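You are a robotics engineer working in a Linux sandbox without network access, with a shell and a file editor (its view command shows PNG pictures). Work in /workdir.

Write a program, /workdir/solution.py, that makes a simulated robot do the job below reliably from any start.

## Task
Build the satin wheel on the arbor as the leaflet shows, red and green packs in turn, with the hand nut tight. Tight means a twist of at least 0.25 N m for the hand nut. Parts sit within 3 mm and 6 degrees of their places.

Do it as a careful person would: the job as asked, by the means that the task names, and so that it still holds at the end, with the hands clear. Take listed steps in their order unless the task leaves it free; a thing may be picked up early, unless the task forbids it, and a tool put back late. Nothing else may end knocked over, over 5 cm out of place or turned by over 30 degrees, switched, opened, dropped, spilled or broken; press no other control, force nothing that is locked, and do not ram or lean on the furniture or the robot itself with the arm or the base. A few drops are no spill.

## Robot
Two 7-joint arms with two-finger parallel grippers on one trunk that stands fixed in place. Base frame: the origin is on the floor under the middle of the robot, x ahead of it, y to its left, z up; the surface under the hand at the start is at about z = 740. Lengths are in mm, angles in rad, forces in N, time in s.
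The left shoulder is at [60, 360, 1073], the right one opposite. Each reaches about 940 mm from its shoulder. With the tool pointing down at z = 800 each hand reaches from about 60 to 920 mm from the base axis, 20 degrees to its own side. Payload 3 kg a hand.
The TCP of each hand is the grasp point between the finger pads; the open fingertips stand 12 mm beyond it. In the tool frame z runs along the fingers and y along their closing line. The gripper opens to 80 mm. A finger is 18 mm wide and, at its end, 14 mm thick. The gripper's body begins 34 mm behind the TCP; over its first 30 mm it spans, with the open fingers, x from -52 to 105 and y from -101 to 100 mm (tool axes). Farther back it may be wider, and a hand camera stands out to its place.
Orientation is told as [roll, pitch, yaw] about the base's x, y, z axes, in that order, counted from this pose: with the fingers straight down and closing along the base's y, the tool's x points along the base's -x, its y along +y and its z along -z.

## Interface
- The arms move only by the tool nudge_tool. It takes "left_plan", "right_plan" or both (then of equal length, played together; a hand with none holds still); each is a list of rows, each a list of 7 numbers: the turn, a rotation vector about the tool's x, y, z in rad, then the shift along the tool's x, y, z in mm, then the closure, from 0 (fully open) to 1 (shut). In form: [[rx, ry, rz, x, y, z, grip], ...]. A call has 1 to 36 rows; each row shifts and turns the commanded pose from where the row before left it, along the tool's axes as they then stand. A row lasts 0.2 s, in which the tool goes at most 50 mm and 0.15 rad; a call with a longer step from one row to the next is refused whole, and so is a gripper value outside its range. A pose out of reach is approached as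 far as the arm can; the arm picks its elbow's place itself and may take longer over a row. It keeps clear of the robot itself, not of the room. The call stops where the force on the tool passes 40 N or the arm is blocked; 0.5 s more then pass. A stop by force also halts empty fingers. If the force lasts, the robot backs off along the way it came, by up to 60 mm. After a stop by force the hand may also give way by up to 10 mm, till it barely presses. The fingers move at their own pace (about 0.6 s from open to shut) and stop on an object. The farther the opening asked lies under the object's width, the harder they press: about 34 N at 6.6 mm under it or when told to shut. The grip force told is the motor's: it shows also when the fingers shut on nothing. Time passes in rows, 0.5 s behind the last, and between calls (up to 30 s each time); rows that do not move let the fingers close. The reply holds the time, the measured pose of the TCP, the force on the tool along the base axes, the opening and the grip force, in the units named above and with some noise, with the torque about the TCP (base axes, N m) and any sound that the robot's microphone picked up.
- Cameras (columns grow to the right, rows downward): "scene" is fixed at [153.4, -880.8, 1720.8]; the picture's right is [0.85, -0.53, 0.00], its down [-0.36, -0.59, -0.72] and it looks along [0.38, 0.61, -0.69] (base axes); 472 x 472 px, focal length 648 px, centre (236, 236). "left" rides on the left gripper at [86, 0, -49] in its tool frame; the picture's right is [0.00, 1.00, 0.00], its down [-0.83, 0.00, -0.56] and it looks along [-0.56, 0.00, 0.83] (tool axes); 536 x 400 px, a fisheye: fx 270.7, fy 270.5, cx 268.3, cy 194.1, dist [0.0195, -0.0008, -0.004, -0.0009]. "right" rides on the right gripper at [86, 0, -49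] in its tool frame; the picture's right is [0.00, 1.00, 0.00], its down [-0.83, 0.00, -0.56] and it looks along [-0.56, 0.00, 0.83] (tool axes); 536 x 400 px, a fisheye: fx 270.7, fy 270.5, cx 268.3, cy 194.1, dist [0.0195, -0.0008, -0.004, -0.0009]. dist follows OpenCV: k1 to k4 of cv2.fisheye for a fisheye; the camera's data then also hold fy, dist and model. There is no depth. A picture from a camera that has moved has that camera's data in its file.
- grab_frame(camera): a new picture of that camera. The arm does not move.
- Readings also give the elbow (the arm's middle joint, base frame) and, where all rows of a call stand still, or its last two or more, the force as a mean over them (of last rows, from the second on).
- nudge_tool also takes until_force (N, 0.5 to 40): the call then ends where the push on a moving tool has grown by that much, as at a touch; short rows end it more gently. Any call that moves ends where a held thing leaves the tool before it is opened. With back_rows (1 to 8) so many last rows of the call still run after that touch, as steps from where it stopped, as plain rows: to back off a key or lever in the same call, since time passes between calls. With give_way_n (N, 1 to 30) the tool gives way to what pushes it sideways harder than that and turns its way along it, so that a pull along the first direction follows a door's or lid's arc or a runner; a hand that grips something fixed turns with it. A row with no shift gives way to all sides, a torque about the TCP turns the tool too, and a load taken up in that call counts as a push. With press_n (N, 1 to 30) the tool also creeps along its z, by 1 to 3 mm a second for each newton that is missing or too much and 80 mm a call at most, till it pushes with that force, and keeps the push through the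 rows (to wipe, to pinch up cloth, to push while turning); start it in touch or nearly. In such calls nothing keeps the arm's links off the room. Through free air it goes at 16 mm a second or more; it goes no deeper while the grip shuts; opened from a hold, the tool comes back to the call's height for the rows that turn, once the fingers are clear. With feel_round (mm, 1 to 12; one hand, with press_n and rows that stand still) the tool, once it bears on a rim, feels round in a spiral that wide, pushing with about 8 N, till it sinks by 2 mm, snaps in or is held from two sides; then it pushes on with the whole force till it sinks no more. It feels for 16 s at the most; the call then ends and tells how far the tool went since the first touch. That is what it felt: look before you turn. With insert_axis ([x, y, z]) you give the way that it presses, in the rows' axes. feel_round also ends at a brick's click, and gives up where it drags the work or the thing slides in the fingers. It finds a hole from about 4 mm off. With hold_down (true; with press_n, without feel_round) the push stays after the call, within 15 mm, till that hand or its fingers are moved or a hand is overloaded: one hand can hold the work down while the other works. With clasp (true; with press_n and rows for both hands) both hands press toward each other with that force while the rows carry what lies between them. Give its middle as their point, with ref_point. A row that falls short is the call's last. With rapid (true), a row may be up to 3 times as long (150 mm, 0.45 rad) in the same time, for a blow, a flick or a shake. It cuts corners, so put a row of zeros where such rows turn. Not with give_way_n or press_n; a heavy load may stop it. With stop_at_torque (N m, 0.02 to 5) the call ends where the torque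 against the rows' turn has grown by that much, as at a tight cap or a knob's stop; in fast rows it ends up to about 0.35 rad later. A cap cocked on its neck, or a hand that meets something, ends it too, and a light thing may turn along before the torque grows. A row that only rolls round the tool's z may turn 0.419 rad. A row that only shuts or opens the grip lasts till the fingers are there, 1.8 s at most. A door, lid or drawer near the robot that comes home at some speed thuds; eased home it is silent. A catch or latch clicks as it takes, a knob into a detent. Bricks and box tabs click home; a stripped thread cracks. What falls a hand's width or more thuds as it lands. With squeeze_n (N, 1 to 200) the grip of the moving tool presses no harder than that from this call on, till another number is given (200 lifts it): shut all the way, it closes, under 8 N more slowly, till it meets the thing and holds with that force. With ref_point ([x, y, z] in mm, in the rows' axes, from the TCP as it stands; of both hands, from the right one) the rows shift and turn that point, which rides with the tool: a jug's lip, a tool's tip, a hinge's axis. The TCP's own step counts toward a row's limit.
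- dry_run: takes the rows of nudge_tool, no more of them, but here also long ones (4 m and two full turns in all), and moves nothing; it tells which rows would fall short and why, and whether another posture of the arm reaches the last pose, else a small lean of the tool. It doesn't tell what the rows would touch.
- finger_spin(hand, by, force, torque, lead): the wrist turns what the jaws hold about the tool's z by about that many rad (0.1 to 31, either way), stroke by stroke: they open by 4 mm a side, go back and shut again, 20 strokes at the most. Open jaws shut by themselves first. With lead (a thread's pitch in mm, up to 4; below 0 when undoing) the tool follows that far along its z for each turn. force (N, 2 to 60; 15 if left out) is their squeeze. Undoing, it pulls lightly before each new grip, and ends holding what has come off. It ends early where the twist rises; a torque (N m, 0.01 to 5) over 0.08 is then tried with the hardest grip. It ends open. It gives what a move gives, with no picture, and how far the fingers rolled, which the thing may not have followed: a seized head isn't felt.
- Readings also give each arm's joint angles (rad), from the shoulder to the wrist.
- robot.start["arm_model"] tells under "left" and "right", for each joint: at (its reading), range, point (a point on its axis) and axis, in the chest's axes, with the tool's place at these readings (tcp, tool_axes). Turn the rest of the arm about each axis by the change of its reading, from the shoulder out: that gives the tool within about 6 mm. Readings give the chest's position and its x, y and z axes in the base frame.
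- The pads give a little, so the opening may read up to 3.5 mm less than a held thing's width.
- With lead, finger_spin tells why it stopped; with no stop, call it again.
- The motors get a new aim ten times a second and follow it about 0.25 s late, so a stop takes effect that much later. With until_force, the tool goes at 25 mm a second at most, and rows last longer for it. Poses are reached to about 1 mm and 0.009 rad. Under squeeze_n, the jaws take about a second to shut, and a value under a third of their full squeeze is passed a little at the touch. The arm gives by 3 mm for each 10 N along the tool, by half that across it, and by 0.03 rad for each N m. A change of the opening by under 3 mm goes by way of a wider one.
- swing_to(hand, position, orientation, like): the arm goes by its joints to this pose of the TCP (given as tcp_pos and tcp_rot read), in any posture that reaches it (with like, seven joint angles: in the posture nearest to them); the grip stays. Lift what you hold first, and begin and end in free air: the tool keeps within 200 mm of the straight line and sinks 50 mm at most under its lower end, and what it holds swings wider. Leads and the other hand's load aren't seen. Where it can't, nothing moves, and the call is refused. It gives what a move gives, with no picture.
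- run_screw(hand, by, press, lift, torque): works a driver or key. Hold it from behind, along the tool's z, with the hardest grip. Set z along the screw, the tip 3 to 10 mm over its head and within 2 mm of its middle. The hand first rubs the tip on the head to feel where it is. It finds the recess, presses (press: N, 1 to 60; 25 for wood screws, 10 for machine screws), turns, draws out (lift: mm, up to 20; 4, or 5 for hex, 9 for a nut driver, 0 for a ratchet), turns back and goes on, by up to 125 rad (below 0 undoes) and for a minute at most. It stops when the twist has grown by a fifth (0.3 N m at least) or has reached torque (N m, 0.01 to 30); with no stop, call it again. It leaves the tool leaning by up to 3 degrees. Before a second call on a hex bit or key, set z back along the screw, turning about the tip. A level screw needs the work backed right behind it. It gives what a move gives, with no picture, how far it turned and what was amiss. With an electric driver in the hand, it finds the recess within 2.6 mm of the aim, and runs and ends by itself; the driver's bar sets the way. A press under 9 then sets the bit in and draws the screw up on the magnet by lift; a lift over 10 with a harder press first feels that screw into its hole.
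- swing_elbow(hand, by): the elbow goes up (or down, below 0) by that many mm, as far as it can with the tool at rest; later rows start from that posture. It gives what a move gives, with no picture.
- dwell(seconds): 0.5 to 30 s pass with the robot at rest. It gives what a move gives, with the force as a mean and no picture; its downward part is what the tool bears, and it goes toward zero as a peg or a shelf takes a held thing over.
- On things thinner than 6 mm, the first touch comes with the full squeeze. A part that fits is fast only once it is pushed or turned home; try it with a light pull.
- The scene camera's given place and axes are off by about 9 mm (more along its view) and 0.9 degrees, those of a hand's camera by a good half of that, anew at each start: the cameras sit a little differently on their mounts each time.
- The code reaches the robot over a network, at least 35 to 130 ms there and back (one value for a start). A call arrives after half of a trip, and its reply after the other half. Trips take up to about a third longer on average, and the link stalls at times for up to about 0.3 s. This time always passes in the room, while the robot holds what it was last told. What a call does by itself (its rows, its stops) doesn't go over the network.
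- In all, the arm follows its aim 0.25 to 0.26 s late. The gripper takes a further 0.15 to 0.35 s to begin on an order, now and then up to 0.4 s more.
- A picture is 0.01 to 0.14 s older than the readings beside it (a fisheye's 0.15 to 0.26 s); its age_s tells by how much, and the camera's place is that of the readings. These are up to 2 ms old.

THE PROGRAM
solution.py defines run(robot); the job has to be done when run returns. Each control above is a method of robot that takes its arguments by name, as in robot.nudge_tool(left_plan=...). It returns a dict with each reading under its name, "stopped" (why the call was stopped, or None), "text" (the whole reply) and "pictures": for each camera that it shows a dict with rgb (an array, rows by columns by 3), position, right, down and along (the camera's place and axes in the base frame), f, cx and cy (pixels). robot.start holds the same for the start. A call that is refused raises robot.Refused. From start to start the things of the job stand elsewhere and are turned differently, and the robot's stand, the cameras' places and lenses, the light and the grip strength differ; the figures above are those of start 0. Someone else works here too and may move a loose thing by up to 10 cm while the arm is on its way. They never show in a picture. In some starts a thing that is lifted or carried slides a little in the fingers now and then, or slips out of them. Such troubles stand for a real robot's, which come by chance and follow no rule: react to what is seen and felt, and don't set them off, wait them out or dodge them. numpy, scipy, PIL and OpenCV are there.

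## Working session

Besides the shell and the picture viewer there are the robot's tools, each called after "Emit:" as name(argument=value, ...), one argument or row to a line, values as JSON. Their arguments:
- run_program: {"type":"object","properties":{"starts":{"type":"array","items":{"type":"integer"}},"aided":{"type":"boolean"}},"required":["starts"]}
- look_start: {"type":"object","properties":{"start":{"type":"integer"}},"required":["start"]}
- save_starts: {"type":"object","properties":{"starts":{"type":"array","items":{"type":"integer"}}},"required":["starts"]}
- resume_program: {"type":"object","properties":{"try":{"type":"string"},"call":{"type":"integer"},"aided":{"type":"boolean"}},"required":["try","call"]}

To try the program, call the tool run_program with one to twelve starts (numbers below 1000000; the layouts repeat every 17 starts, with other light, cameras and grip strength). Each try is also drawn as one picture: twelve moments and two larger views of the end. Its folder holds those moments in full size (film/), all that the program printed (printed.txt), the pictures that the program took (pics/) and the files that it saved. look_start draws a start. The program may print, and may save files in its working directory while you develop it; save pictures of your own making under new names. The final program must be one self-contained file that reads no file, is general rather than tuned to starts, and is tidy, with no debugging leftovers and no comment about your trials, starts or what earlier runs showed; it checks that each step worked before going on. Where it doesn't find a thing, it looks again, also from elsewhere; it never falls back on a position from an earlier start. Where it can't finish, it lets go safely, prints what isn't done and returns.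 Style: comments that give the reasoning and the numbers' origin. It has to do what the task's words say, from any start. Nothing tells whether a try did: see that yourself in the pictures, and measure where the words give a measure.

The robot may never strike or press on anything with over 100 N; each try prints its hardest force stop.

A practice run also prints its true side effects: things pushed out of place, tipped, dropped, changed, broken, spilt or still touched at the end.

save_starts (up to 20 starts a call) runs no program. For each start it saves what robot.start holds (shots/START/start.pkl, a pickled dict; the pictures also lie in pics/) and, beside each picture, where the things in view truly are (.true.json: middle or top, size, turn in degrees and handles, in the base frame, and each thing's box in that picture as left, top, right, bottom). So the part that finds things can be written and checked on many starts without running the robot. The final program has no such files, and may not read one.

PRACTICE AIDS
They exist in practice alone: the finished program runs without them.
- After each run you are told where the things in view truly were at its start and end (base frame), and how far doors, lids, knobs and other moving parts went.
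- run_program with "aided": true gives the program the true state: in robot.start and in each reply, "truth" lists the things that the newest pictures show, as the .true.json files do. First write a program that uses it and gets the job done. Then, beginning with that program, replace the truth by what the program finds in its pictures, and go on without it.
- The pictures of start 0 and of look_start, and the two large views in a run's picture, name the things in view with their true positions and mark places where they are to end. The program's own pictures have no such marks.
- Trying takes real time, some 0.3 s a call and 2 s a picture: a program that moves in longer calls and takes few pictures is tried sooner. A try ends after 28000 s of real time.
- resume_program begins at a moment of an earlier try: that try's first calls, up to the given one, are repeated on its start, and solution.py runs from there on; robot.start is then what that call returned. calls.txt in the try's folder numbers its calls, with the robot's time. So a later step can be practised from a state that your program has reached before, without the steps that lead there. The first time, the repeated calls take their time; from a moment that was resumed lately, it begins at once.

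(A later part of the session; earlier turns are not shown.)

View /workdir/runs/002_start1/pics/000_scene.png

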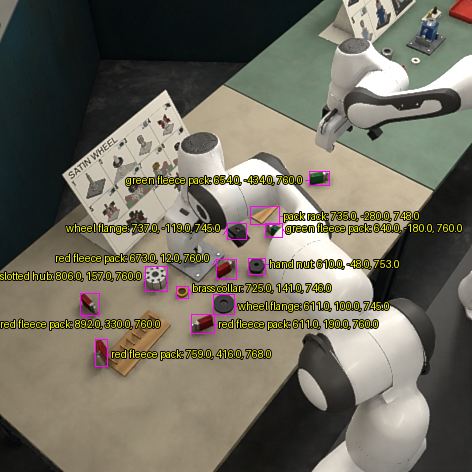

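```bash
cd /workdir; mkdir -p dev viz; cat > dev/overview.py <<'E'
import pickle, json, numpy as np, cv2
ims=[]
for s in range(17):
    st=pickle.load(open(f'shots/{s}/start.pkl','rb'))
    im=st['pictures']['scene']['rgb']
    print(s, im.shape, st['pictures']['scene']['position'], round(st['pictures']['scene']['f']), st['left_tcp_pos'], st['right_tcp_pos'], st['chest position'], st['pictures']['left']['rgb'].shape, st['pictures']['left']['f'], st['pictures']['right']['f'])
    im=cv2.resize(im,(472,472)).copy()
    cv2.putText(im,str(s),(5,25),0,1,(255,255,0),2)
    ims.append(im)
ims.append(ims[0]*0)
for k in range(2):
    g=np.vstack([np.hstack(ims[k*9+r*3:k*9+r*3+3]) for r in range(3)])
    cv2.imwrite(f'viz/scenes{k}.png',g[...,::-1])
for s in range(17):
    seen={}
    for c in ['scene','left','right']:
        for t in json.load(open(f'shots/{s}/pics/000_{c}.true.json'))['things']:
            seen[(t['name'],tuple(t['centre']))]=t
    print('start',s,len(seen))
    for k,t in sorted(seen.items()): print('   ',t['name'],t['centre'],t['size'],t['yaw'],t['tilt'],t['foot_top_z'])
E
python3 dev/overview.py
```

```text
0 (472, 472, 3) [ 153.4 -880.8 1720.8] 648 [598.7, 224.2, 1072.2] [633.1, -247.7, 1143.0] [-0.2, -0.0, 1073.1] (400, 536, 3) 270.7 270.7
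1 (472, 472, 3) [  -9.5  806.6 2274.6] 648 [579.2, 178.0, 1155.6] [550.4, -323.3, 1082.9] [-0.2, -0.0, 1073.1] (400, 536, 3) 270.7 270.7
2 (472, 472, 3) [ 246.4 -970.8 1788. ] 648 [513.1, 301.8, 1125.3] [535.0, -250.2, 1077.8] [-0.1, -0.0, 1073.2] (400, 536, 3) 270.7 270.7
3 (472, 472, 3) [ 407.  -822.5 1556.4] 459 [630.9, 169.8, 1153.7] [491.7, -192.2, 1080.6] [0.0, -0.1, 1073.1] (400, 536, 3) 270.7 270.7
4 (472, 472, 3) [ 347.7  162.3 1825.1] 510 [432.4, 378.7, 1058.4] [531.1, -77.2, 1139.8] [-0.0, -0.1, 1073.1] (400, 536, 3) 270.7 270.7
5 (472, 472, 3) [ -39.2  723.2 1448. ] 570 [568.3, 293.9, 1099.3] [590.7, -111.2, 1096.2] [-0.1, -0.1, 1073.0] (400, 536, 3) 270.7 270.7
6 (472, 472, 3) [ 129.2 -866.5 1655.4] 648 [419.3, 346.2, 1127.3] [631.2, -104.5, 1156.4] [-0.2, 0.0, 1073.0] (400, 536, 3) 270.7 270.7
7 (472, 472, 3) [ 401.6  997.6 1463.1] 536 [402.3, 417.3, 1074.6] [579.3, -71.2, 1124.9] [-0.1, 0.0, 1073.0] (400, 536, 3) 270.7 270.7
8 (472, 472, 3) [ 224.4 -772.7 1490.8] 477 [508.8, 214.1, 1056.6] [548.4, -197.0, 1138.9] [-0.1, -0.1, 1073.0] (400, 536, 3) 270.7 270.7
9 (472, 472, 3) [  389.7 -1060.8  1827.6] 648 [634.0, 277.8, 1089.9] [522.8, -254.8, 1134.3] [0.0, 0.1, 1073.1] (400, 536, 3) 270.7 270.7
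10 (472, 472, 3) [ 277.   359.9 2188.9] 648 [632.2, 229.6, 1082.5] [547.5, -244.9, 1154.5] [-0.1, -0.0, 1073.0] (400, 536, 3) 270.7 270.7
11 (472, 472, 3) [ -65.4 -885.1 2262.5] 648 [498.4, 153.0, 1160.9] [482.6, -218.0, 1069.4] [0.1, 0.0, 1073.0] (400, 536, 3) 270.7 270.7
12 (472, 472, 3) [ 145.   684.1 1556.9] 580 [634.2, 273.2, 1093.7] [542.6, -211.0, 1141.7] [-0.3, 0.1, 1073.0] (400, 536, 3) 270.7 270.7
13 (472, 472, 3) [ 280.1  782.7 1596.8] 537 [461.3, 324.4, 1072.3] [575.6, -47.6, 1143.1] [0.1, 0.1, 1073.1] (400, 536, 3) 270.7 270.7
14 (472, 472, 3) [ 207.2 -676.  1417.1] 448 [592.5, 356.0, 1065.4] [637.0, -244.0, 1067.8] [-0.0, -0.2, 1073.0] (400, 536, 3) 270.7 270.7
15 (472, 472, 3) [  66.4 -968.8 1599.4] 577 [484.2, 278.1, 1067.6] [569.0, -157.4, 1107.9] [-0.2, -0.1, 1073.0] (400, 536, 3) 270.7 270.7
16 (472, 472, 3) [ 271.  -630.7 1543.9] 509 [511.4, 210.6, 1087.8] [607.6, -166.1, 1164.7] [0.1, -0.0, 1073.1] (400, 536, 3) 270.7 270.7
start 0 15
    brass collar [510.0, -103.0, 746.0] [32.0, 32.0, 12.0] -57.0 0 [740.0, 752.0]
    green fleece pack [475.0, -254.0, 760.0] [60.0, 16.0, 39.0] 98.0 0 [740.0, 779.0]
    green fleece pack [585.0, -177.0, 760.0] [60.0, 16.0, 39.0] 3.0 0 [740.0, 779.0]
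    green fleece pack [712.0, -128.0, 760.0] [60.0, 16.0, 39.0] -38.0 0 [740.0, 779.0]
    green fleece pack [747.0, -351.0, 760.0] [60.0, 16.0, 39.0] -125.0 0 [740.0, 779.0]
    hand nut [555.0, -255.0, 753.0] [48.0, 42.0, 26.0] 89.0 0 [740.0, 766.0]
    pack rack [635.0, -330.0, 748.0] [184.0, 80.0, 17.0] -90.0 0 [740.0, 757.0]
    pack rack [635.0, 290.0, 748.0] [184.0, 80.0, 17.0] -90.0 0 [740.0, 757.0]
    red fleece pack [473.0, 138.0, 760.0] [60.0, 16.0, 39.0] 17.0 0 [740.0, 779.0]
    red fleece pack [550.0, 36.0, 760.0] [60.0, 16.0, 39.0] 14.0 0 [740.0, 779.0]
    red fleece pack [789.0, 256.0, 760.0] [60.0, 16.0, 39.0] 108.0 0 [740.0, 779.0]
    red fleece pack [810.0, 12.0, 760.0] [60.0, 16.0, 39.0] 94.0 0 [740.0, 779.0]
    slotted hub [741.0, -214.0, 760.0] [58.0, 58.0, 40.0] -109.0 0 [740.0, 780.0]
    wheel flange [709.0, 137.0, 745.0] [58.0, 58.0, 10.0] 99.0 0 [740.0, 750.0]
    wheel flange [788.0, 371.0, 745.0] [58.0, 58.0, 10.0] 77.0 0 [740.0, 750.0]
start 1 14
    brass collar [725.0, 141.0, 746.0] [32.0, 32.0, 12.0] 7.0 0 [740.0, 752.0]
    green fleece pack [640.0, -180.0, 760.0] [60.0, 16.0, 39.0] -172.0 0 [740.0, 779.0]
    green fleece pack [654.0, -434.0, 760.0] [60.0, 16.0, 39.0] 50.0 0 [740.0, 779.0]
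    green fleece pack [845.0, -311.0, 760.0] [60.0, 16.0, 39.0] 32.0 0 [740.0, 779.0]
    green fleece pack [875.0, -190.0, 760.0] [60.0, 16.0, 39.0] 40.0 0 [740.0, 779.0]
    hand nut [610.0, -48.0, 753.0] [48.0, 42.0, 26.0] 31.0 0 [740.0, 766.0]
    pack rack [735.0, -280.0, 748.0] [184.0, 80.0, 17.0] -90.0 0 [740.0, 757.0]
    red fleece pack [611.0, 190.0, 760.0] [60.0, 16.0, 39.0] -116.0 0 [740.0, 779.0]
    red fleece pack [673.0, 12.0, 760.0] [60.0, 16.0, 39.0] 73.0 0 [740.0, 779.0]
    red fleece pack [759.0, 416.0, 768.0] [60.0, 16.0, 39.0] -43.0 20 [740.0, 796.0]
    red fleece pack [892.0, 330.0, 760.0] [60.0, 16.0, 39.0] -7.0 0 [740.0, 779.0]
    slotted hub [806.0, 157.0, 760.0] [58.0, 58.0, 40.0] 69.0 0 [740.0, 780.0]
    wheel flange [611.0, 100.0, 745.0] [58.0, 58.0, 10.0] 11.0 0 [740.0, 750.0]
    wheel flange [737.0, -119.0, 745.0] [58.0, 58.0, 10.0] 109.0 0 [740.0, 750.0]
start 2 15
    brass collar [534.0, -105.0, 746.0] [32.0, 32.0, 12.0] 54.0 0 [740.0, 752.0]
    green fleece pack [596.0, -446.0, 760.0] [60.0, 16.0, 39.0] 39.0 0 [740.0, 779.0]
    green fleece pack [677.0, -255.0, 768.0] [60.0, 16.0, 39.0] 162.0 0 [748.0, 787.0]
    green fleece pack [877.0, -279.0, 760.0] [60.0, 16.0, 39.0] 32.0 0 [740.0, 779.0]
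    green fleece pack [907.0, -384.0, 760.0] [60.0, 16.0, 39.0] -57.0 0 [740.0, 779.0]
    hand nut [816.0, -93.0, 753.0] [48.0, 42.0, 26.0] -165.0 0 [740.0, 766.0]
    pack rack [685.0, 290.0, 748.0] [184.0, 80.0, 17.0] -90.0 0 [740.0, 757.0]
    pack rack [701.0, -308.0, 748.0] [184.0, 80.0, 17.0] -91.0 0 [740.0, 757.0]
    red fleece pack [546.0, 261.0, 760.0] [60.0, 16.0, 39.0] 28.0 0 [740.0, 779.0]
    red fleece pack [623.0, 244.0, 760.0] [60.0, 16.0, 39.0] 101.0 0 [740.0, 779.0]
    red fleece pack [750.0, 86.0, 760.0] [60.0, 16.0, 39.0] 43.0 0 [740.0, 779.0]
    red fleece pack [779.0, 350.0, 760.0] [60.0, 16.0, 39.0] -19.0 0 [740.0, 779.0]
    slotted hub [627.0, 63.0, 760.0] [58.0, 58.0, 40.0] -50.0 0 [740.0, 780.0]
    wheel flange [812.0, -181.0, 745.0] [58.0, 58.0, 10.0] -34.0 0 [740.0, 750.0]
    wheel flange [834.0, 220.0, 745.0] [58.0, 58.0, 10.0] 39.0 0 [740.0, 750.0]
start 3 15
    brass collar [818.0, -279.0, 746.0] [32.0, 32.0, 12.0] 150.0 0 [740.0, 752.0]
    green fleece pack [538.0, -333.0, 760.0] [60.0, 16.0, 39.0] 42.0 0 [740.0, 779.0]
    green fleece pack [598.0, -255.0, 760.0] [60.0, 16.0, 39.0] 6.0 0 [740.0, 779.0]
    green fleece pack [634.0, -516.0, 760.0] [60.0, 16.0, 39.0] -145.0 0 [740.0, 779.0]
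    green fleece pack [797.0, -147.0, 760.0] [60.0, 16.0, 39.0] -102.0 0 [740.0, 779.0]
    hand nut [632.0, -190.0, 753.0] [48.0, 42.0, 26.0] 161.0 0 [740.0, 766.0]
    pack rack [635.0, -380.0, 748.0] [184.0, 80.0, 17.0] -90.0 0 [740.0, 757.0]
    pack rack [635.0, 240.0, 748.0] [184.0, 80.0, 17.0] -90.0 0 [740.0, 757.0]
    red fleece pack [712.0, 93.0, 760.0] [60.0, 16.0, 39.0] 71.0 0 [740.0, 779.0]
    red fleece pack [737.0, 273.0, 760.0] [60.0, 16.0, 39.0] 29.0 0 [740.0, 779.0]
    red fleece pack [768.0, 168.0, 760.0] [60.0, 16.0, 39.0] 122.0 0 [740.0, 779.0]
    red fleece pack [812.0, 294.0, 760.0] [60.0, 16.0, 39.0] -50.0 0 [740.0, 779.0]
    slotted hub [460.0, -176.0, 760.0] [58.0, 58.0, 40.0] -89.0 0 [740.0, 780.0]
    wheel flange [545.0, 45.0, 745.0] [58.0, 58.0, 10.0] -66.0 0 [740.0, 750.0]
    wheel flange [628.0, 77.0, 745.0] [58.0, 58.0, 10.0] -179.0 0 [740.0, 750.0]
start 4 15
    brass collar [446.0, -173.0, 746.0] [32.0, 32.0, 12.0] -89.0 0 [740.0, 752.0]
    green fleece pack [459.0, -62.0, 760.0] [60.0, 16.0, 39.0] 108.0 0 [740.0, 779.0]
    green fleece pack [488.0, 41.0, 760.0] [60.0, 16.0, 39.0] -99.0 0 [740.0, 779.0]
    green fleece pack [595.0, -100.0, 768.0] [60.0, 16.0, 39.0] 72.0 0 [748.0, 787.0]
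    green fleece pack [762.0, -149.0, 760.0] [60.0, 16.0, 39.0] -26.0 0 [740.0, 779.0]
    hand nut [675.0, 246.0, 753.0] [48.0, 42.0, 26.0] -95.0 0 [740.0, 766.0]
    pack rack [635.0, -180.0, 748.0] [184.0, 80.0, 17.0] -90.0 0 [740.0, 757.0]
    pack rack [635.0, 440.0, 748.0] [184.0, 80.0, 17.0] -90.0 0 [740.0, 757.0]
    red fleece pack [470.0, 249.0, 760.0] [60.0, 16.0, 39.0] 112.0 0 [740.0, 779.0]
    red fleece pack [505.0, 112.0, 760.0] [60.0, 16.0, 39.0] -2.0 0 [740.0, 779.0]
    red fleece pack [748.0, 385.0, 760.0] [60.0, 16.0, 39.0] -129.0 0 [740.0, 779.0]
    red fleece pack [869.0, 415.0, 760.0] [60.0, 16.0, 39.0] 63.0 0 [740.0, 779.0]
    slotted hub [482.0, 456.0, 760.0] [58.0, 58.0, 40.0] 31.0 0 [740.0, 780.0]
    wheel flange [613.0, -6.0, 745.0] [58.0, 58.0, 10.0] 44.0 0 [740.0, 750.0]
    wheel flange [781.0, 172.0, 745.0] [58.0, 58.0, 10.0] -110.0 0 [740.0, 750.0]
start 5 15
    brass collar [665.0, 183.0, 746.0] [32.0, 32.0, 12.0] 50.0 0 [740.0, 752.0]
    green fleece pack [494.0, -253.0, 760.0] [60.0, 16.0, 39.0] -71.0 0 [740.0, 779.0]
    green fleece pack [705.0, -100.0, 760.0] [60.0, 16.0, 39.0] -16.0 0 [740.0, 779.0]
    green fleece pack [796.0, -328.0, 760.0] [60.0, 16.0, 39.0] 49.0 0 [740.0, 779.0]
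    green fleece pack [804.0, -241.0, 760.0] [60.0, 16.0, 39.0] 78.0 0 [740.0, 779.0]
    hand nut [543.0, -154.0, 753.0] [48.0, 42.0, 26.0] -107.0 0 [740.0, 766.0]
    pack rack [635.0, -280.0, 748.0] [184.0, 80.0, 17.0] -90.0 0 [740.0, 757.0]
    pack rack [635.0, 340.0, 748.0] [184.0, 80.0, 17.0] -90.0 0 [740.0, 757.0]
    red fleece pack [467.0, 172.0, 760.0] [60.0, 16.0, 39.0] 24.0 0 [740.0, 779.0]
    red fleece pack [592.0, 494.0, 760.0] [60.0, 16.0, 39.0] -90.0 0 [740.0, 779.0]
    red fleece pack [746.0, 220.0, 760.0] [60.0, 16.0, 39.0] -31.0 0 [740.0, 779.0]
    red fleece pack [811.0, 412.0, 760.0] [60.0, 16.0, 39.0] 54.0 0 [740.0, 779.0]
    slotted hub [783.0, 121.0, 760.0] [58.0, 58.0, 40.0] 127.0 0 [740.0, 780.0]
    wheel flange [488.0, -50.0, 745.0] [58.0, 58.0, 10.0] -5.0 0 [740.0, 750.0]
    wheel flange [491.0, 142.0, 745.0] [58.0, 58.0, 10.0] -97.0 0 [740.0, 750.0]
start 6 15
    brass collar [669.0, -71.0, 746.0] [32.0, 32.0, 12.0] -126.0 0 [740.0, 752.0]
    green fleece pack [464.0, -188.0, 760.0] [60.0, 16.0, 39.0] 20.0 0 [740.0, 779.0]
    green fleece pack [539.0, -292.0, 760.0] [60.0, 16.0, 39.0] -51.0 0 [740.0, 779.0]
    green fleece pack [632.0, -207.0, 768.0] [60.0, 16.0, 39.0] -176.0 0 [748.0, 787.0]
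    green fleece pack [776.0, -159.0, 760.0] [60.0, 16.0, 39.0] 92.0 0 [740.0, 779.0]
    hand nut [785.0, 110.0, 753.0] [48.0, 42.0, 26.0] 67.0 0 [740.0, 766.0]
    pack rack [635.0, -230.0, 748.0] [184.0, 80.0, 17.0] -90.0 0 [740.0, 757.0]
    pack rack [635.0, 390.0, 748.0] [184.0, 80.0, 17.0] -90.0 0 [740.0, 757.0]
    red fleece pack [436.0, 297.0, 760.0] [60.0, 16.0, 39.0] 153.0 0 [740.0, 779.0]
    red fleece pack [508.0, 411.0, 760.0] [60.0, 16.0, 39.0] 89.0 0 [740.0, 779.0]
    red fleece pack [636.0, 198.0, 760.0] [60.0, 16.0, 39.0] 98.0 0 [740.0, 779.0]
    red fleece pack [775.0, 224.0, 760.0] [60.0, 16.0, 39.0] -37.0 0 [740.0, 779.0]
    slotted hub [779.0, -33.0, 760.0] [58.0, 58.0, 40.0] 167.0 0 [740.0, 780.0]
    wheel flange [516.0, 217.0, 745.0] [58.0, 58.0, 10.0] 124.0 0 [740.0, 750.0]
    wheel flange [561.0, -11.0, 745.0] [58.0, 58.0, 10.0] -90.0 0 [740.0, 750.0]
start 7 15
    brass collar [525.0, 141.0, 746.0] [32.0, 32.0, 12.0] 24.0 0 [740.0, 752.0]
    green fleece pack [426.0, -55.0, 760.0] [60.0, 16.0, 39.0] 130.0 0 [740.0, 779.0]
    green fleece pack [465.0, -155.0, 760.0] [60.0, 16.0, 39.0] 11.0 0 [740.0, 779.0]
    green fleece pack [731.0, -71.0, 760.0] [60.0, 16.0, 39.0] -131.0 0 [740.0, 779.0]
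    green fleece pack [844.0, -220.0, 760.0] [60.0, 16.0, 39.0] 38.0 0 [740.0, 779.0]
    hand nut [509.0, -28.0, 753.0] [48.0, 42.0, 26.0] 35.0 0 [740.0, 766.0]
    pack rack [635.0, -230.0, 748.0] [184.0, 80.0, 17.0] -90.0 0 [740.0, 757.0]
    pack rack [635.0, 390.0, 748.0] [184.0, 80.0, 17.0] -90.0 0 [740.0, 757.0]
    red fleece pack [472.0, 216.0, 760.0] [60.0, 16.0, 39.0] 6.0 0 [740.0, 779.0]
    red fleece pack [554.0, 237.0, 760.0] [60.0, 16.0, 39.0] 97.0 0 [740.0, 779.0]
    red fleece pack [684.0, 203.0, 760.0] [60.0, 16.0, 39.0] 106.0 0 [740.0, 779.0]
    red fleece pack [724.0, 544.0, 760.0] [60.0, 16.0, 39.0] 177.0 0 [740.0, 779.0]
    slotted hub [755.0, 208.0, 760.0] [58.0, 58.0, 40.0] -77.0 0 [740.0, 780.0]
    wheel flange [517.0, 427.0, 745.0] [58.0, 58.0, 10.0] 12.0 0 [740.0, 750.0]
    wheel flange [635.0, -87.0, 745.0] [58.0, 58.0, 10.0] 84.0 0 [740.0, 750.0]
start 8 15
    brass collar [456.0, 0.0, 746.0] [32.0, 32.0, 12.0] 36.0 0 [740.0, 752.0]
    green fleece pack [668.0, -220.0, 760.0] [60.0, 16.0, 39.0] 152.0 0 [740.0, 779.0]
    green fleece pack [728.0, -496.0, 760.0] [60.0, 16.0, 39.0] -161.0 0 [740.0, 779.0]
    green fleece pack [757.0, -231.0, 760.0] [60.0, 16.0, 39.0] 115.0 0 [740.0, 779.0]
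    green fleece pack [759.0, -381.0, 760.0] [60.0, 16.0, 39.0] -11.0 0 [740.0, 779.0]
    hand nut [568.0, -39.0, 753.0] [48.0, 42.0, 26.0] -132.0 0 [740.0, 766.0]
    pack rack [568.0, 238.0, 748.0] [184.0, 80.0, 17.0] -124.0 0 [740.0, 757.0]
    pack rack [635.0, -380.0, 748.0] [184.0, 80.0, 17.0] -90.0 0 [740.0, 757.0]
    red fleece pack [542.0, 283.0, 767.0] [60.0, 16.0, 39.0] 144.0 14 [740.0, 793.0]
    red fleece pack [553.0, 97.0, 760.0] [60.0, 16.0, 39.0] 168.0 0 [740.0, 779.0]
    red fleece pack [695.0, 389.0, 760.0] [60.0, 16.0, 39.0] 25.0 0 [740.0, 779.0]
    red fleece pack [790.0, 155.0, 760.0] [60.0, 16.0, 39.0] -147.0 0 [740.0, 779.0]
    slotted hub [819.0, 276.0, 760.0] [58.0, 58.0, 40.0] 116.0 0 [740.0, 780.0]
    wheel flange [572.0, -205.0, 745.0] [58.0, 58.0, 10.0] -157.0 0 [740.0, 750.0]
    wheel flange [793.0, -100.0, 745.0] [58.0, 58.0, 10.0] -77.0 0 [740.0, 750.0]
start 9 15
    brass collar [723.0, -143.0, 746.0] [32.0, 32.0, 12.0] 152.0 0 [740.0, 752.0]
    green fleece pack [496.0, -221.0, 760.0] [60.0, 16.0, 39.0] -35.0 0 [740.0, 779.0]
    green fleece pack [573.0, -399.0, 760.0] [60.0, 16.0, 39.0] -99.0 0 [740.0, 779.0]
    green fleece pack [728.0, 105.0, 760.0] [60.0, 16.0, 39.0] -79.0 0 [740.0, 779.0]
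    green fleece pack [803.0, -487.0, 760.0] [60.0, 16.0, 39.0] -118.0 0 [740.0, 779.0]
    hand nut [616.0, -130.0, 753.0] [48.0, 42.0, 26.0] -78.0 0 [740.0, 766.0]
    pack rack [685.0, -330.0, 748.0] [184.0, 80.0, 17.0] -90.0 0 [740.0, 757.0]
    pack rack [685.0, 290.0, 748.0] [184.0, 80.0, 17.0] -90.0 0 [740.0, 757.0]
    red fleece pack [561.0, 182.0, 760.0] [60.0, 16.0, 39.0] -15.0 0 [740.0, 779.0]
    red fleece pack [592.0, 31.0, 760.0] [60.0, 16.0, 39.0] 112.0 0 [740.0, 779.0]
    red fleece pack [713.0, 471.0, 760.0] [60.0, 16.0, 39.0] 154.0 0 [740.0, 779.0]
    red fleece pack [820.0, 152.0, 760.0] [60.0, 16.0, 39.0] -56.0 0 [740.0, 779.0]
    slotted hub [815.0, 242.0, 760.0] [58.0, 58.0, 40.0] 85.0 0 [740.0, 780.0]
    wheel flange [503.0, -105.0, 745.0] [58.0, 58.0, 10.0] 14.0 0 [740.0, 750.0]
    wheel flange [646.0, 134.0, 745.0] [58.0, 58.0, 10.0] 4.0 0 [740.0, 750.0]
start 10 15
    brass collar [733.0, -96.0, 746.0] [32.0, 32.0, 12.0] 83.0 0 [740.0, 752.0]
    green fleece pack [432.0, -86.0, 760.0] [60.0, 16.0, 39.0] -29.0 0 [740.0, 779.0]
    green fleece pack [566.0, -428.0, 760.0] [60.0, 16.0, 39.0] -93.0 0 [740.0, 779.0]
    green fleece pack [637.0, -304.0, 768.0] [60.0, 16.0, 39.0] 137.0 0 [748.0, 787.0]
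    green fleece pack [732.0, -432.0, 760.0] [60.0, 16.0, 39.0] 143.0 0 [740.0, 779.0]
    hand nut [811.0, -341.0, 753.0] [48.0, 42.0, 26.0] -30.0 0 [740.0, 766.0]
    pack rack [635.0, 340.0, 748.0] [184.0, 80.0, 17.0] -90.0 0 [740.0, 757.0]
    pack rack [649.0, -244.0, 748.0] [184.0, 80.0, 17.0] -64.0 0 [740.0, 757.0]
    red fleece pack [571.0, 452.0, 760.0] [60.0, 16.0, 39.0] 174.0 0 [740.0, 779.0]
    red fleece pack [717.0, 317.0, 760.0] [60.0, 16.0, 39.0] -108.0 0 [740.0, 779.0]
    red fleece pack [722.0, 222.0, 760.0] [60.0, 16.0, 39.0] -82.0 0 [740.0, 779.0]
    red fleece pack [823.0, 156.0, 760.0] [60.0, 16.0, 39.0] -1.0 0 [740.0, 779.0]
    slotted hub [484.0, -11.0, 760.0] [58.0, 58.0, 40.0] 163.0 0 [740.0, 780.0]
    wheel flange [524.0, 217.0, 745.0] [58.0, 58.0, 10.0] -20.0 0 [740.0, 750.0]
    wheel flange [626.0, -89.0, 745.0] [58.0, 58.0, 10.0] -107.0 0 [740.0, 750.0]
start 11 15
    brass collar [774.0, -68.0, 746.0] [32.0, 32.0, 12.0] -1.0 0 [740.0, 752.0]
    green fleece pack [524.0, -402.0, 760.0] [60.0, 16.0, 39.0] -124.0 0 [740.0, 779.0]
    green fleece pack [710.0, -396.0, 760.0] [60.0, 16.0, 39.0] 108.0 0 [740.0, 779.0]
    green fleece pack [763.0, -371.0, 760.0] [60.0, 16.0, 39.0] 86.0 0 [740.0, 779.0]
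    green fleece pack [783.0, -147.0, 760.0] [60.0, 16.0, 39.0] 58.0 0 [740.0, 779.0]
    hand nut [570.0, -190.0, 753.0] [48.0, 42.0, 26.0] -151.0 0 [740.0, 766.0]
    pack rack [635.0, -380.0, 748.0] [184.0, 80.0, 17.0] -90.0 0 [740.0, 757.0]
    pack rack [635.0, 240.0, 748.0] [184.0, 80.0, 17.0] -90.0 0 [740.0, 757.0]
    red fleece pack [508.0, 131.0, 760.0] [60.0, 16.0, 39.0] -134.0 0 [740.0, 779.0]
    red fleece pack [535.0, 315.0, 760.0] [60.0, 16.0, 39.0] -140.0 0 [740.0, 779.0]
    red fleece pack [626.0, 73.0, 760.0] [60.0, 16.0, 39.0] 130.0 0 [740.0, 779.0]
    red fleece pack [783.0, 57.0, 760.0] [60.0, 16.0, 39.0] -58.0 0 [740.0, 779.0]
    slotted hub [538.0, -76.0, 760.0] [58.0, 58.0, 40.0] -126.0 0 [740.0, 780.0]
    wheel flange [434.0, 81.0, 745.0] [58.0, 58.0, 10.0] -179.0 0 [740.0, 750.0]
    wheel flange [763.0, -283.0, 745.0] [58.0, 58.0, 10.0] -166.0 0 [740.0, 750.0]
start 12 15
    brass collar [778.0, -284.0, 746.0] [32.0, 32.0, 12.0] 137.0 0 [740.0, 752.0]
    green fleece pack [481.0, -100.0, 760.0] [60.0, 16.0, 39.0] 81.0 0 [740.0, 779.0]
    green fleece pack [532.0, -360.0, 760.0] [60.0, 16.0, 39.0] -69.0 0 [740.0, 779.0]
    green fleece pack [592.0, -217.0, 767.0] [60.0, 16.0, 39.0] -179.0 15 [740.0, 794.0]
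    green fleece pack [720.0, -103.0, 760.0] [60.0, 16.0, 39.0] -93.0 0 [740.0, 779.0]
    hand nut [634.0, -75.0, 753.0] [48.0, 42.0, 26.0] 173.0 0 [740.0, 766.0]
    pack rack [553.0, 275.0, 748.0] [184.0, 80.0, 17.0] -74.0 0 [740.0, 757.0]
    pack rack [641.0, -288.0, 748.0] [184.0, 80.0, 17.0] -87.0 0 [740.0, 757.0]
    red fleece pack [483.0, 259.0, 748.0] [60.0, 16.0, 39.0] -82.0 90 [740.0, 756.0]
    red fleece pack [554.0, 509.0, 760.0] [60.0, 16.0, 39.0] 110.0 0 [740.0, 779.0]
    red fleece pack [703.0, 347.0, 760.0] [60.0, 16.0, 39.0] 129.0 0 [740.0, 779.0]
    red fleece pack [842.0, 311.0, 760.0] [60.0, 16.0, 39.0] 15.0 0 [740.0, 779.0]
    slotted hub [427.0, 62.0, 760.0] [58.0, 58.0, 40.0] -109.0 0 [740.0, 780.0]
    wheel flange [508.0, -189.0, 745.0] [58.0, 58.0, 10.0] -163.0 0 [740.0, 750.0]
    wheel flange [792.0, -55.0, 745.0] [58.0, 58.0, 10.0] 131.0 0 [740.0, 750.0]
start 13 14
    brass collar [822.0, 181.0, 746.0] [32.0, 32.0, 12.0] -117.0 0 [740.0, 752.0]
    green fleece pack [733.0, -57.0, 760.0] [60.0, 16.0, 39.0] -18.0 0 [740.0, 779.0]
    green fleece pack [819.0, -204.0, 760.0] [60.0, 16.0, 39.0] -3.0 0 [740.0, 779.0]
    green fleece pack [826.0, -4.0, 760.0] [60.0, 16.0, 39.0] 14.0 0 [740.0, 779.0]
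    green fleece pack [919.0, -267.0, 760.0] [60.0, 16.0, 39.0] 122.0 0 [740.0, 779.0]
    hand nut [738.0, 212.0, 753.0] [48.0, 42.0, 26.0] 50.0 0 [740.0, 766.0]
    pack rack [685.0, 390.0, 748.0] [184.0, 80.0, 17.0] -90.0 0 [740.0, 757.0]
    red fleece pack [497.0, 454.0, 760.0] [60.0, 16.0, 39.0] -94.0 0 [740.0, 779.0]
    red fleece pack [581.0, 264.0, 760.0] [60.0, 16.0, 39.0] -100.0 0 [740.0, 779.0]
    red fleece pack [639.0, 193.0, 760.0] [60.0, 16.0, 39.0] -127.0 0 [740.0, 779.0]
    red fleece pack [776.0, 392.0, 760.0] [60.0, 16.0, 39.0] -49.0 0 [740.0, 779.0]
    slotted hub [562.0, 5.0, 760.0] [58.0, 58.0, 40.0] 124.0 0 [740.0, 780.0]
    wheel flange [500.0, 268.0, 745.0] [58.0, 58.0, 10.0] 120.0 0 [740.0, 750.0]
    wheel flange [558.0, -121.0, 745.0] [58.0, 58.0, 10.0] 37.0 0 [740.0, 750.0]
start 14 15
    brass collar [628.0, 123.0, 746.0] [32.0, 32.0, 12.0] 162.0 0 [740.0, 752.0]
    green fleece pack [516.0, -325.0, 760.0] [60.0, 16.0, 39.0] 61.0 0 [740.0, 779.0]
    green fleece pack [564.0, -39.0, 760.0] [60.0, 16.0, 39.0] 176.0 0 [740.0, 779.0]
    green fleece pack [654.0, -80.0, 760.0] [60.0, 16.0, 39.0] -172.0 0 [740.0, 779.0]
    green fleece pack [785.0, -342.0, 760.0] [60.0, 16.0, 39.0] -65.0 0 [740.0, 779.0]
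    hand nut [840.0, 3.0, 753.0] [48.0, 42.0, 26.0] 73.0 0 [740.0, 766.0]
    pack rack [685.0, -280.0, 748.0] [184.0, 80.0, 17.0] -90.0 0 [740.0, 757.0]
    pack rack [685.0, 340.0, 748.0] [184.0, 80.0, 17.0] -90.0 0 [740.0, 757.0]
    red fleece pack [512.0, 23.0, 760.0] [60.0, 16.0, 39.0] -44.0 0 [740.0, 779.0]
    red fleece pack [512.0, 111.0, 760.0] [60.0, 16.0, 39.0] 48.0 0 [740.0, 779.0]
    red fleece pack [780.0, 151.0, 760.0] [60.0, 16.0, 39.0] 41.0 0 [740.0, 779.0]
    red fleece pack [798.0, 224.0, 760.0] [60.0, 16.0, 39.0] -165.0 0 [740.0, 779.0]
    slotted hub [496.0, 198.0, 760.0] [58.0, 58.0, 40.0] 64.0 0 [740.0, 780.0]
    wheel flange [598.0, 31.0, 745.0] [58.0, 58.0, 10.0] -164.0 0 [740.0, 750.0]
    wheel flange [702.0, -142.0, 745.0] [58.0, 58.0, 10.0] 178.0 0 [740.0, 750.0]
start 15 15
    brass collar [469.0, 48.0, 746.0] [32.0, 32.0, 12.0] 177.0 0 [740.0, 752.0]
    green fleece pack [462.0, -277.0, 760.0] [60.0, 16.0, 39.0] -9.0 0 [740.0, 779.0]
    green fleece pack [552.0, -186.0, 748.0] [60.0, 16.0, 39.0] 100.0 90 [740.0, 756.0]
    green fleece pack [716.0, -244.0, 760.0] [60.0, 16.0, 39.0] -133.0 0 [740.0, 779.0]
    green fleece pack [904.0, -299.0, 760.0] [60.0, 16.0, 39.0] 120.0 0 [740.0, 779.0]
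    hand nut [637.0, -128.0, 753.0] [48.0, 42.0, 26.0] 10.0 0 [740.0, 766.0]
    pack rack [623.0, -273.0, 748.0] [184.0, 80.0, 17.0] -94.0 0 [740.0, 757.0]
    pack rack [635.0, 340.0, 748.0] [184.0, 80.0, 17.0] -90.0 0 [740.0, 757.0]
    red fleece pack [521.0, 176.0, 760.0] [60.0, 16.0, 39.0] -130.0 0 [740.0, 779.0]
    red fleece pack [529.0, 271.0, 760.0] [60.0, 16.0, 39.0] -24.0 0 [740.0, 779.0]
    red fleece pack [753.0, 154.0, 760.0] [60.0, 16.0, 39.0] 133.0 0 [740.0, 779.0]
    red fleece pack [853.0, 357.0, 760.0] [60.0, 16.0, 39.0] -56.0 0 [740.0, 779.0]
    slotted hub [746.0, 305.0, 760.0] [58.0, 58.0, 40.0] -47.0 0 [740.0, 780.0]
    wheel flange [619.0, 163.0, 745.0] [58.0, 58.0, 10.0] 93.0 0 [740.0, 750.0]
    wheel flange [760.0, -17.0, 745.0] [58.0, 58.0, 10.0] -77.0 0 [740.0, 750.0]
start 16 15
    brass collar [782.0, 82.0, 746.0] [32.0, 32.0, 12.0] 36.0 0 [740.0, 752.0]
    green fleece pack [462.0, -327.0, 760.0] [60.0, 16.0, 39.0] 105.0 0 [740.0, 779.0]
    green fleece pack [574.0, -23.0, 760.0] [60.0, 16.0, 39.0] -109.0 0 [740.0, 779.0]
    green fleece pack [764.0, -188.0, 760.0] [60.0, 16.0, 39.0] 155.0 0 [740.0, 779.0]
    green fleece pack [765.0, -113.0, 760.0] [60.0, 16.0, 39.0] 13.0 0 [740.0, 779.0]
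    hand nut [789.0, -38.0, 753.0] [48.0, 42.0, 26.0] -104.0 0 [740.0, 766.0]
    pack rack [635.0, -280.0, 748.0] [184.0, 80.0, 17.0] -90.0 0 [740.0, 757.0]
    pack rack [635.0, 340.0, 748.0] [184.0, 80.0, 17.0] -90.0 0 [740.0, 757.0]
    red fleece pack [470.0, 82.0, 760.0] [60.0, 16.0, 39.0] -96.0 0 [740.0, 779.0]
    red fleece pack [578.0, 151.0, 760.0] [60.0, 16.0, 39.0] 4.0 0 [740.0, 779.0]
    red fleece pack [747.0, 256.0, 760.0] [60.0, 16.0, 39.0] -97.0 0 [740.0, 779.0]
    red fleece pack [763.0, 344.0, 760.0] [60.0, 16.0, 39.0] -124.0 0 [740.0, 779.0]
    slotted hub [684.0, 167.0, 760.0] [58.0, 58.0, 40.0] 141.0 0 [740.0, 780.0]
    wheel flange [464.0, 405.0, 745.0] [58.0, 58.0, 10.0] 76.0 0 [740.0, 750.0]
    wheel flange [494.0, -163.0, 745.0] [58.0, 58.0, 10.0] -53.0 0 [740.0, 750.0]
```

View /workdir/viz/scenes0.png

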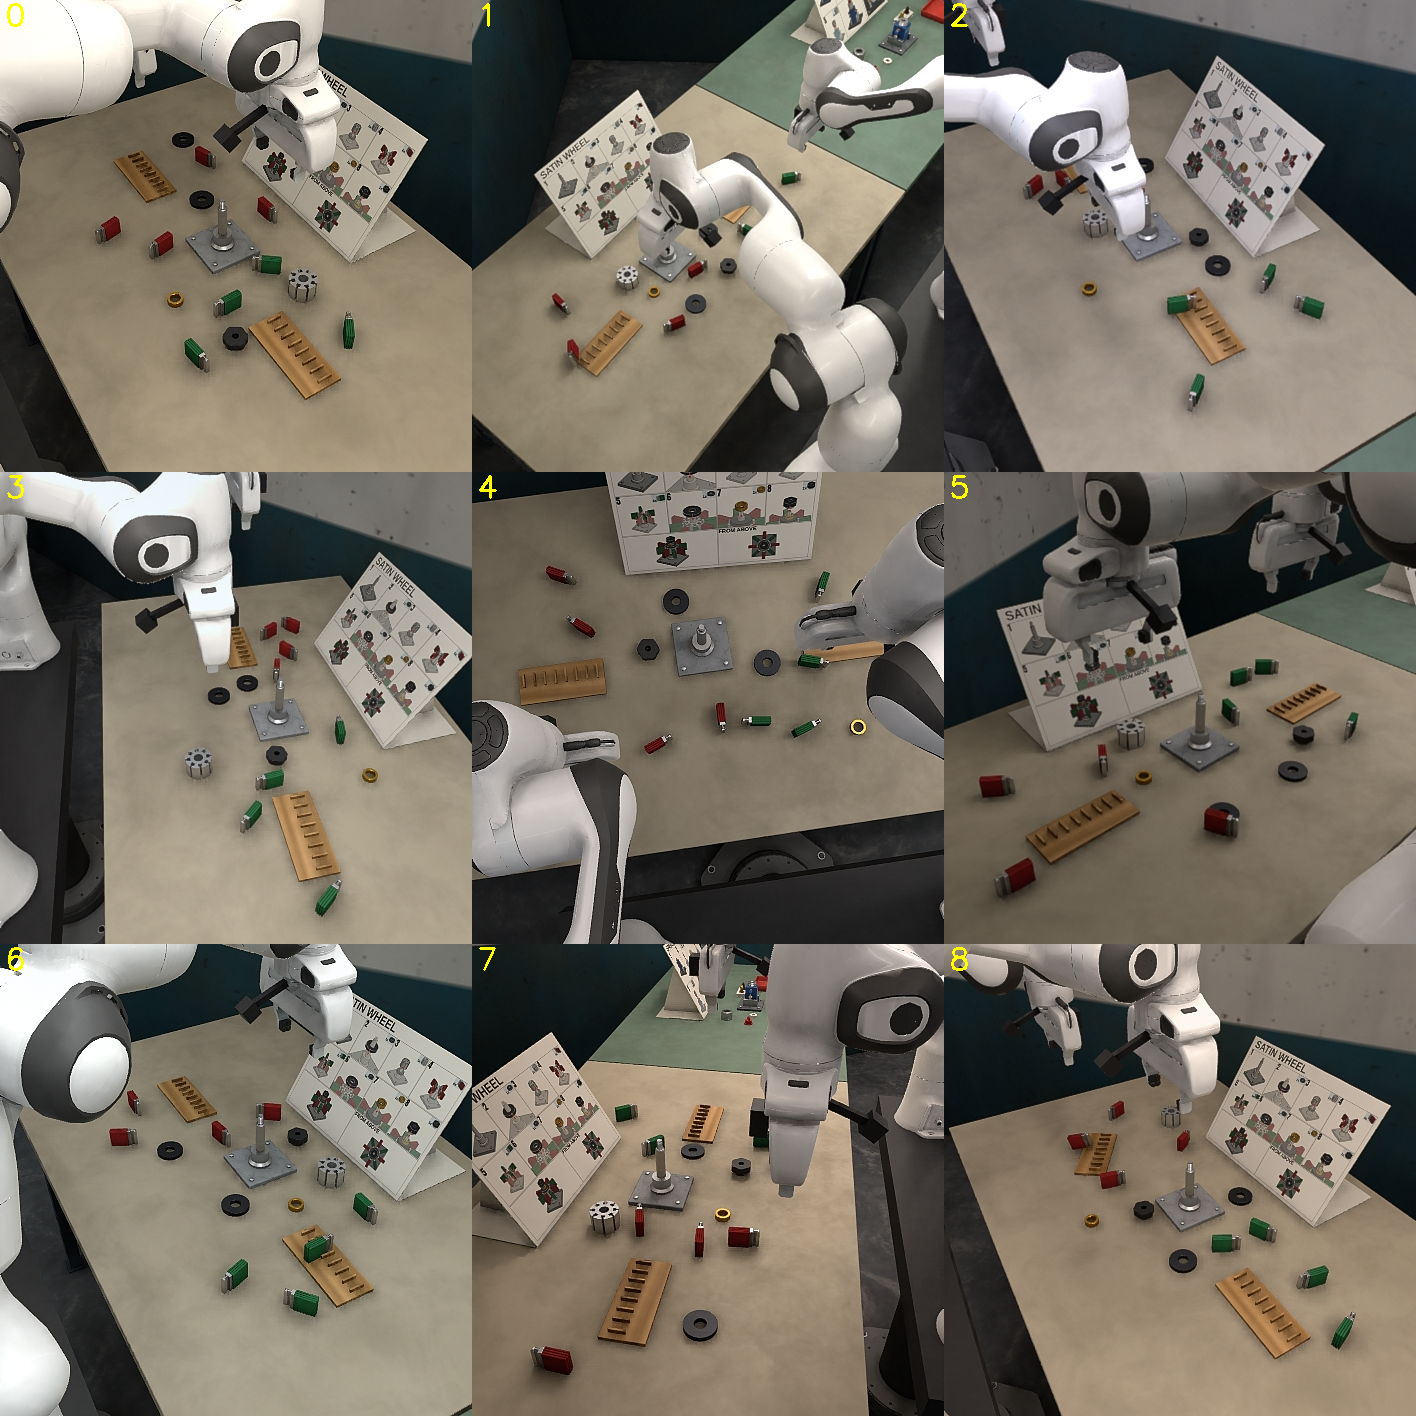

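View /workdir/viz/scenes1.png

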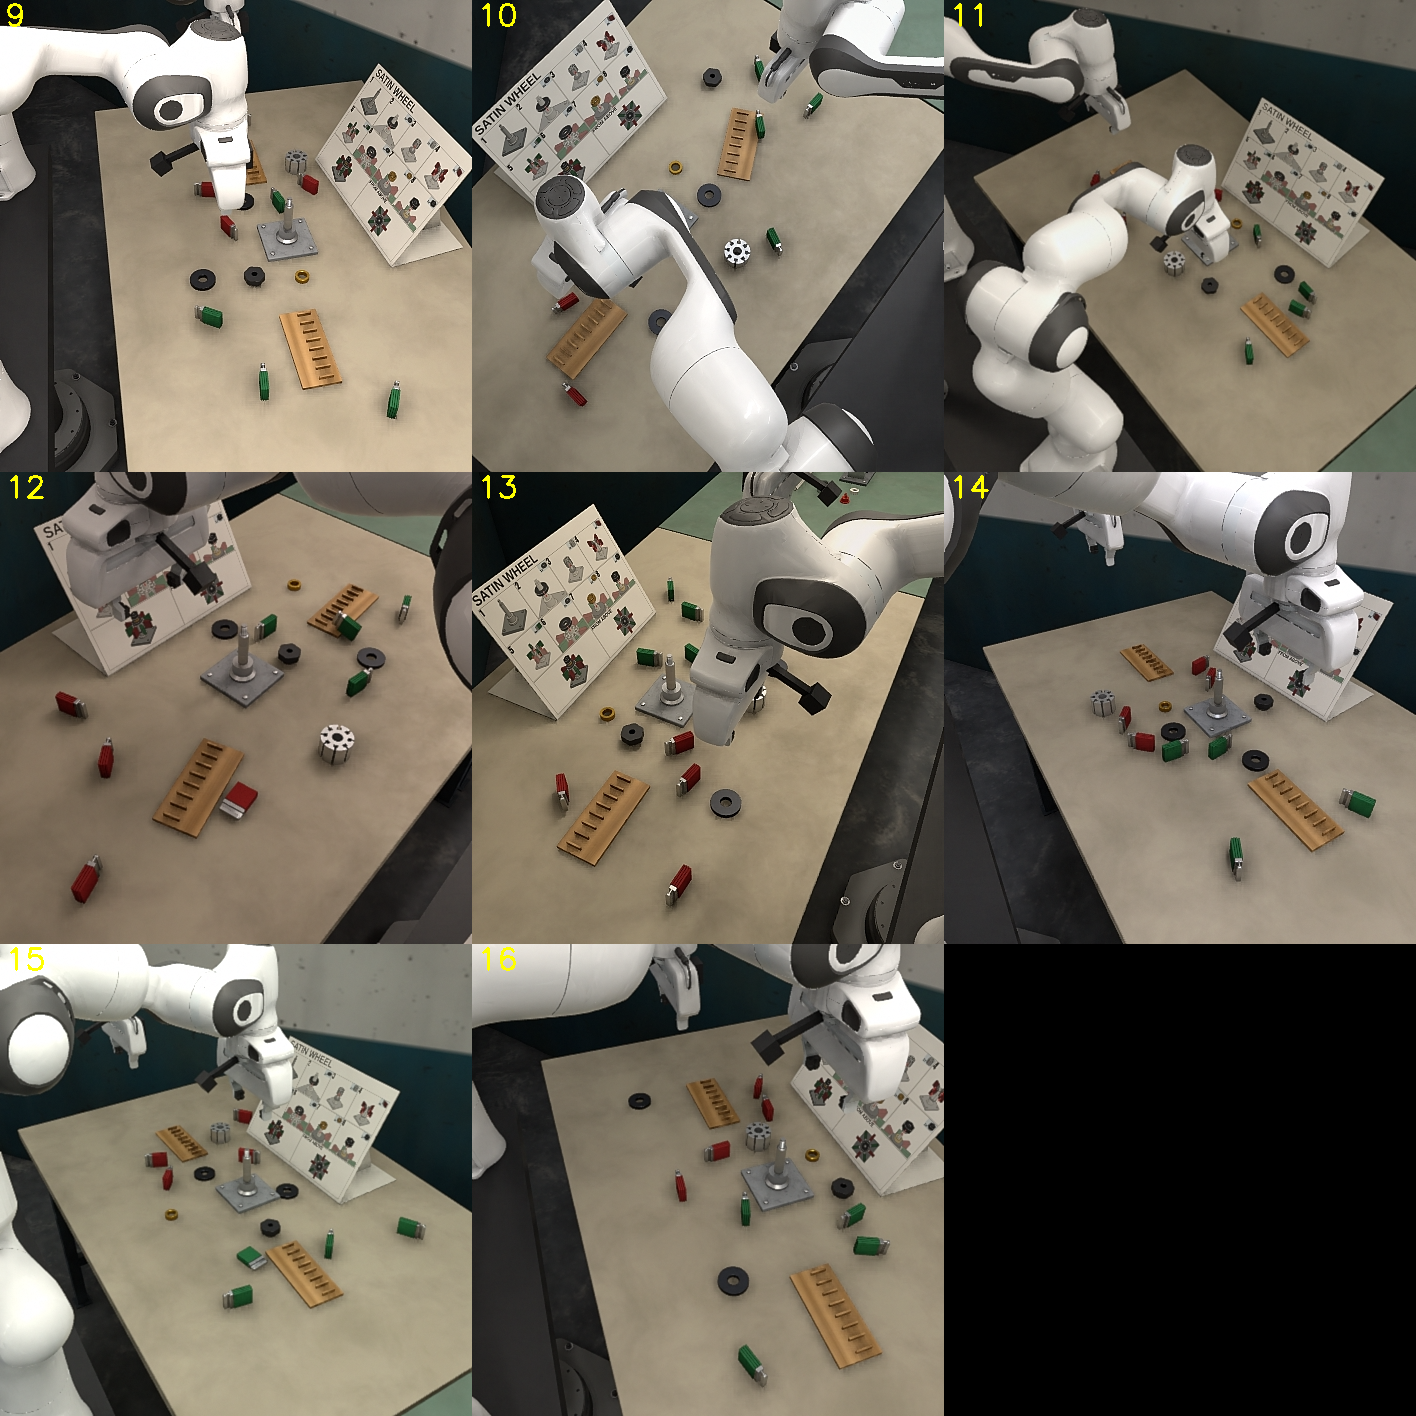

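```bash
cd /workdir; cat > dev/cam.py <<'E'
import numpy as np, json, pickle, cv2
from PIL import Image
class Cam:
    def __init__(s,p):
        s.rgb=p.get('rgb'); s.pos=np.array(p['position'],float)
        R=np.array([p['right'],p['down'],p['along']],float).T
        u,_,v=np.linalg.svd(R); s.R=u@v
        s.fx=p['f']; s.fy=p.get('fy',p['f']); s.cx=p['cx']; s.cy=p['cy']
        s.k=np.array(p['dist']) if p.get('model')=='fisheye' else None
    def project(s,P):
        q=(np.asarray(P,float)-s.pos)@s.R
        if s.k is None:
            return np.stack([s.cx+s.fx*q[...,0]/q[...,2], s.cy+s.fy*q[...,1]/q[...,2]],-1)
        r=np.hypot(q[...,0],q[...,1])+1e-12; t=np.arctan2(r,q[...,2]); t2=t*t; k=s.k
        d=t*(1+t2*(k[0]+t2*(k[1]+t2*(k[2]+t2*k[3]))))/r
        return np.stack([s.cx+s.fx*q[...,0]*d, s.cy+s.fy*q[...,1]*d],-1)
    def ray(s,uv):
        uv=np.asarray(uv,float); x=(uv[...,0]-s.cx)/s.fx; y=(uv[...,1]-s.cy)/s.fy
        if s.k is None: q=np.stack([x,y,np.ones_like(x)],-1)
        else:
            d=np.hypot(x,y)+1e-12; t=d.copy(); k=s.k
            for _ in range(8):
                t2=t*t; t=d/(1+t2*(k[0]+t2*(k[1]+t2*(k[2]+t2*k[3]))))
            q=np.stack([x/d*np.sin(t),y/d*np.sin(t),np.cos(t)],-1)
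        q=q/np.linalg.norm(q,axis=-1,keepdims=True)
        return q@s.R.T
    def on_z(s,uv,z):
        r=s.ray(uv); return s.pos+r*((z-s.pos[2])/r[...,2])[...,None]
def load(path):
    p=json.load(open(path.replace('.png','.json'))); p['rgb']=np.array(Image.open(path).convert('RGB')); return Cam(p)
def start(s): return pickle.load(open(f'/workdir/shots/{s}/start.pkl','rb'))
def tri(cams,uvs):
    A=np.zeros((3,3)); b=np.zeros(3)
    for c,uv in zip(cams,uvs):
        r=c.ray(uv); M=np.eye(3)-np.outer(r,r); A+=M; b+=M@c.pos
    return np.linalg.solve(A,b)
def ortho(c,x0,x1,y0,y1,z,res=1.0):
    xs=np.arange(x1,x0,-res); ys=np.arange(y1,y0,-res)
    X,Y=np.meshgrid(xs,ys,indexing='ij'); uv=c.project(np.stack([X,Y,np.full_like(X,z)],-1)).astype(np.float32)
    return cv2.remap(c.rgb,uv[...,0],uv[...,1],cv2.INTER_CUBIC)
def save(p,im,k=1):
    if k!=1: im=cv2.resize(im,None,fx=k,fy=k,interpolation=cv2.INTER_CUBIC)
    cv2.imwrite(p,np.ascontiguousarray(im[...,::-1]))
E
cat > dev/t1.py <<'E'
import sys; sys.path.insert(0,'dev')
from cam import *
s=start(0); L=Cam(s['pictures']['left']); R=Cam(s['pictures']['right']); S=Cam(s['pictures']['scene'])
print(L.on_z([80,231],740),L.on_z([266,231],740), R.on_z([292,202],740), R.on_z([470,200],740), S.on_z([353,261],740))
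print(tri([L,R],[[268,397],[485,322]]), tri([R,S],[[296,355],[428,140]]))
print(tri([R,S],[[430,136],[221,203]]))
save('viz/a.png',np.hstack([L.rgb,R.rgb]),1.8)
E
python3 dev/t1.py
```

```text
[ 875.1356092  -207.41585334  740.        ] [857.45974413 219.2040703  740.        ] [ 875.23965533 -198.7540959   740.        ] [873.32896163 259.51951212 740.        ] [ 864.71495875 -203.28970435  740.        ]
[1012.12264138  222.93425412 1003.97853919] [1005.70848894 -203.42300643 1003.77189982]
[682.1016798   20.78347054 819.29000011]
```

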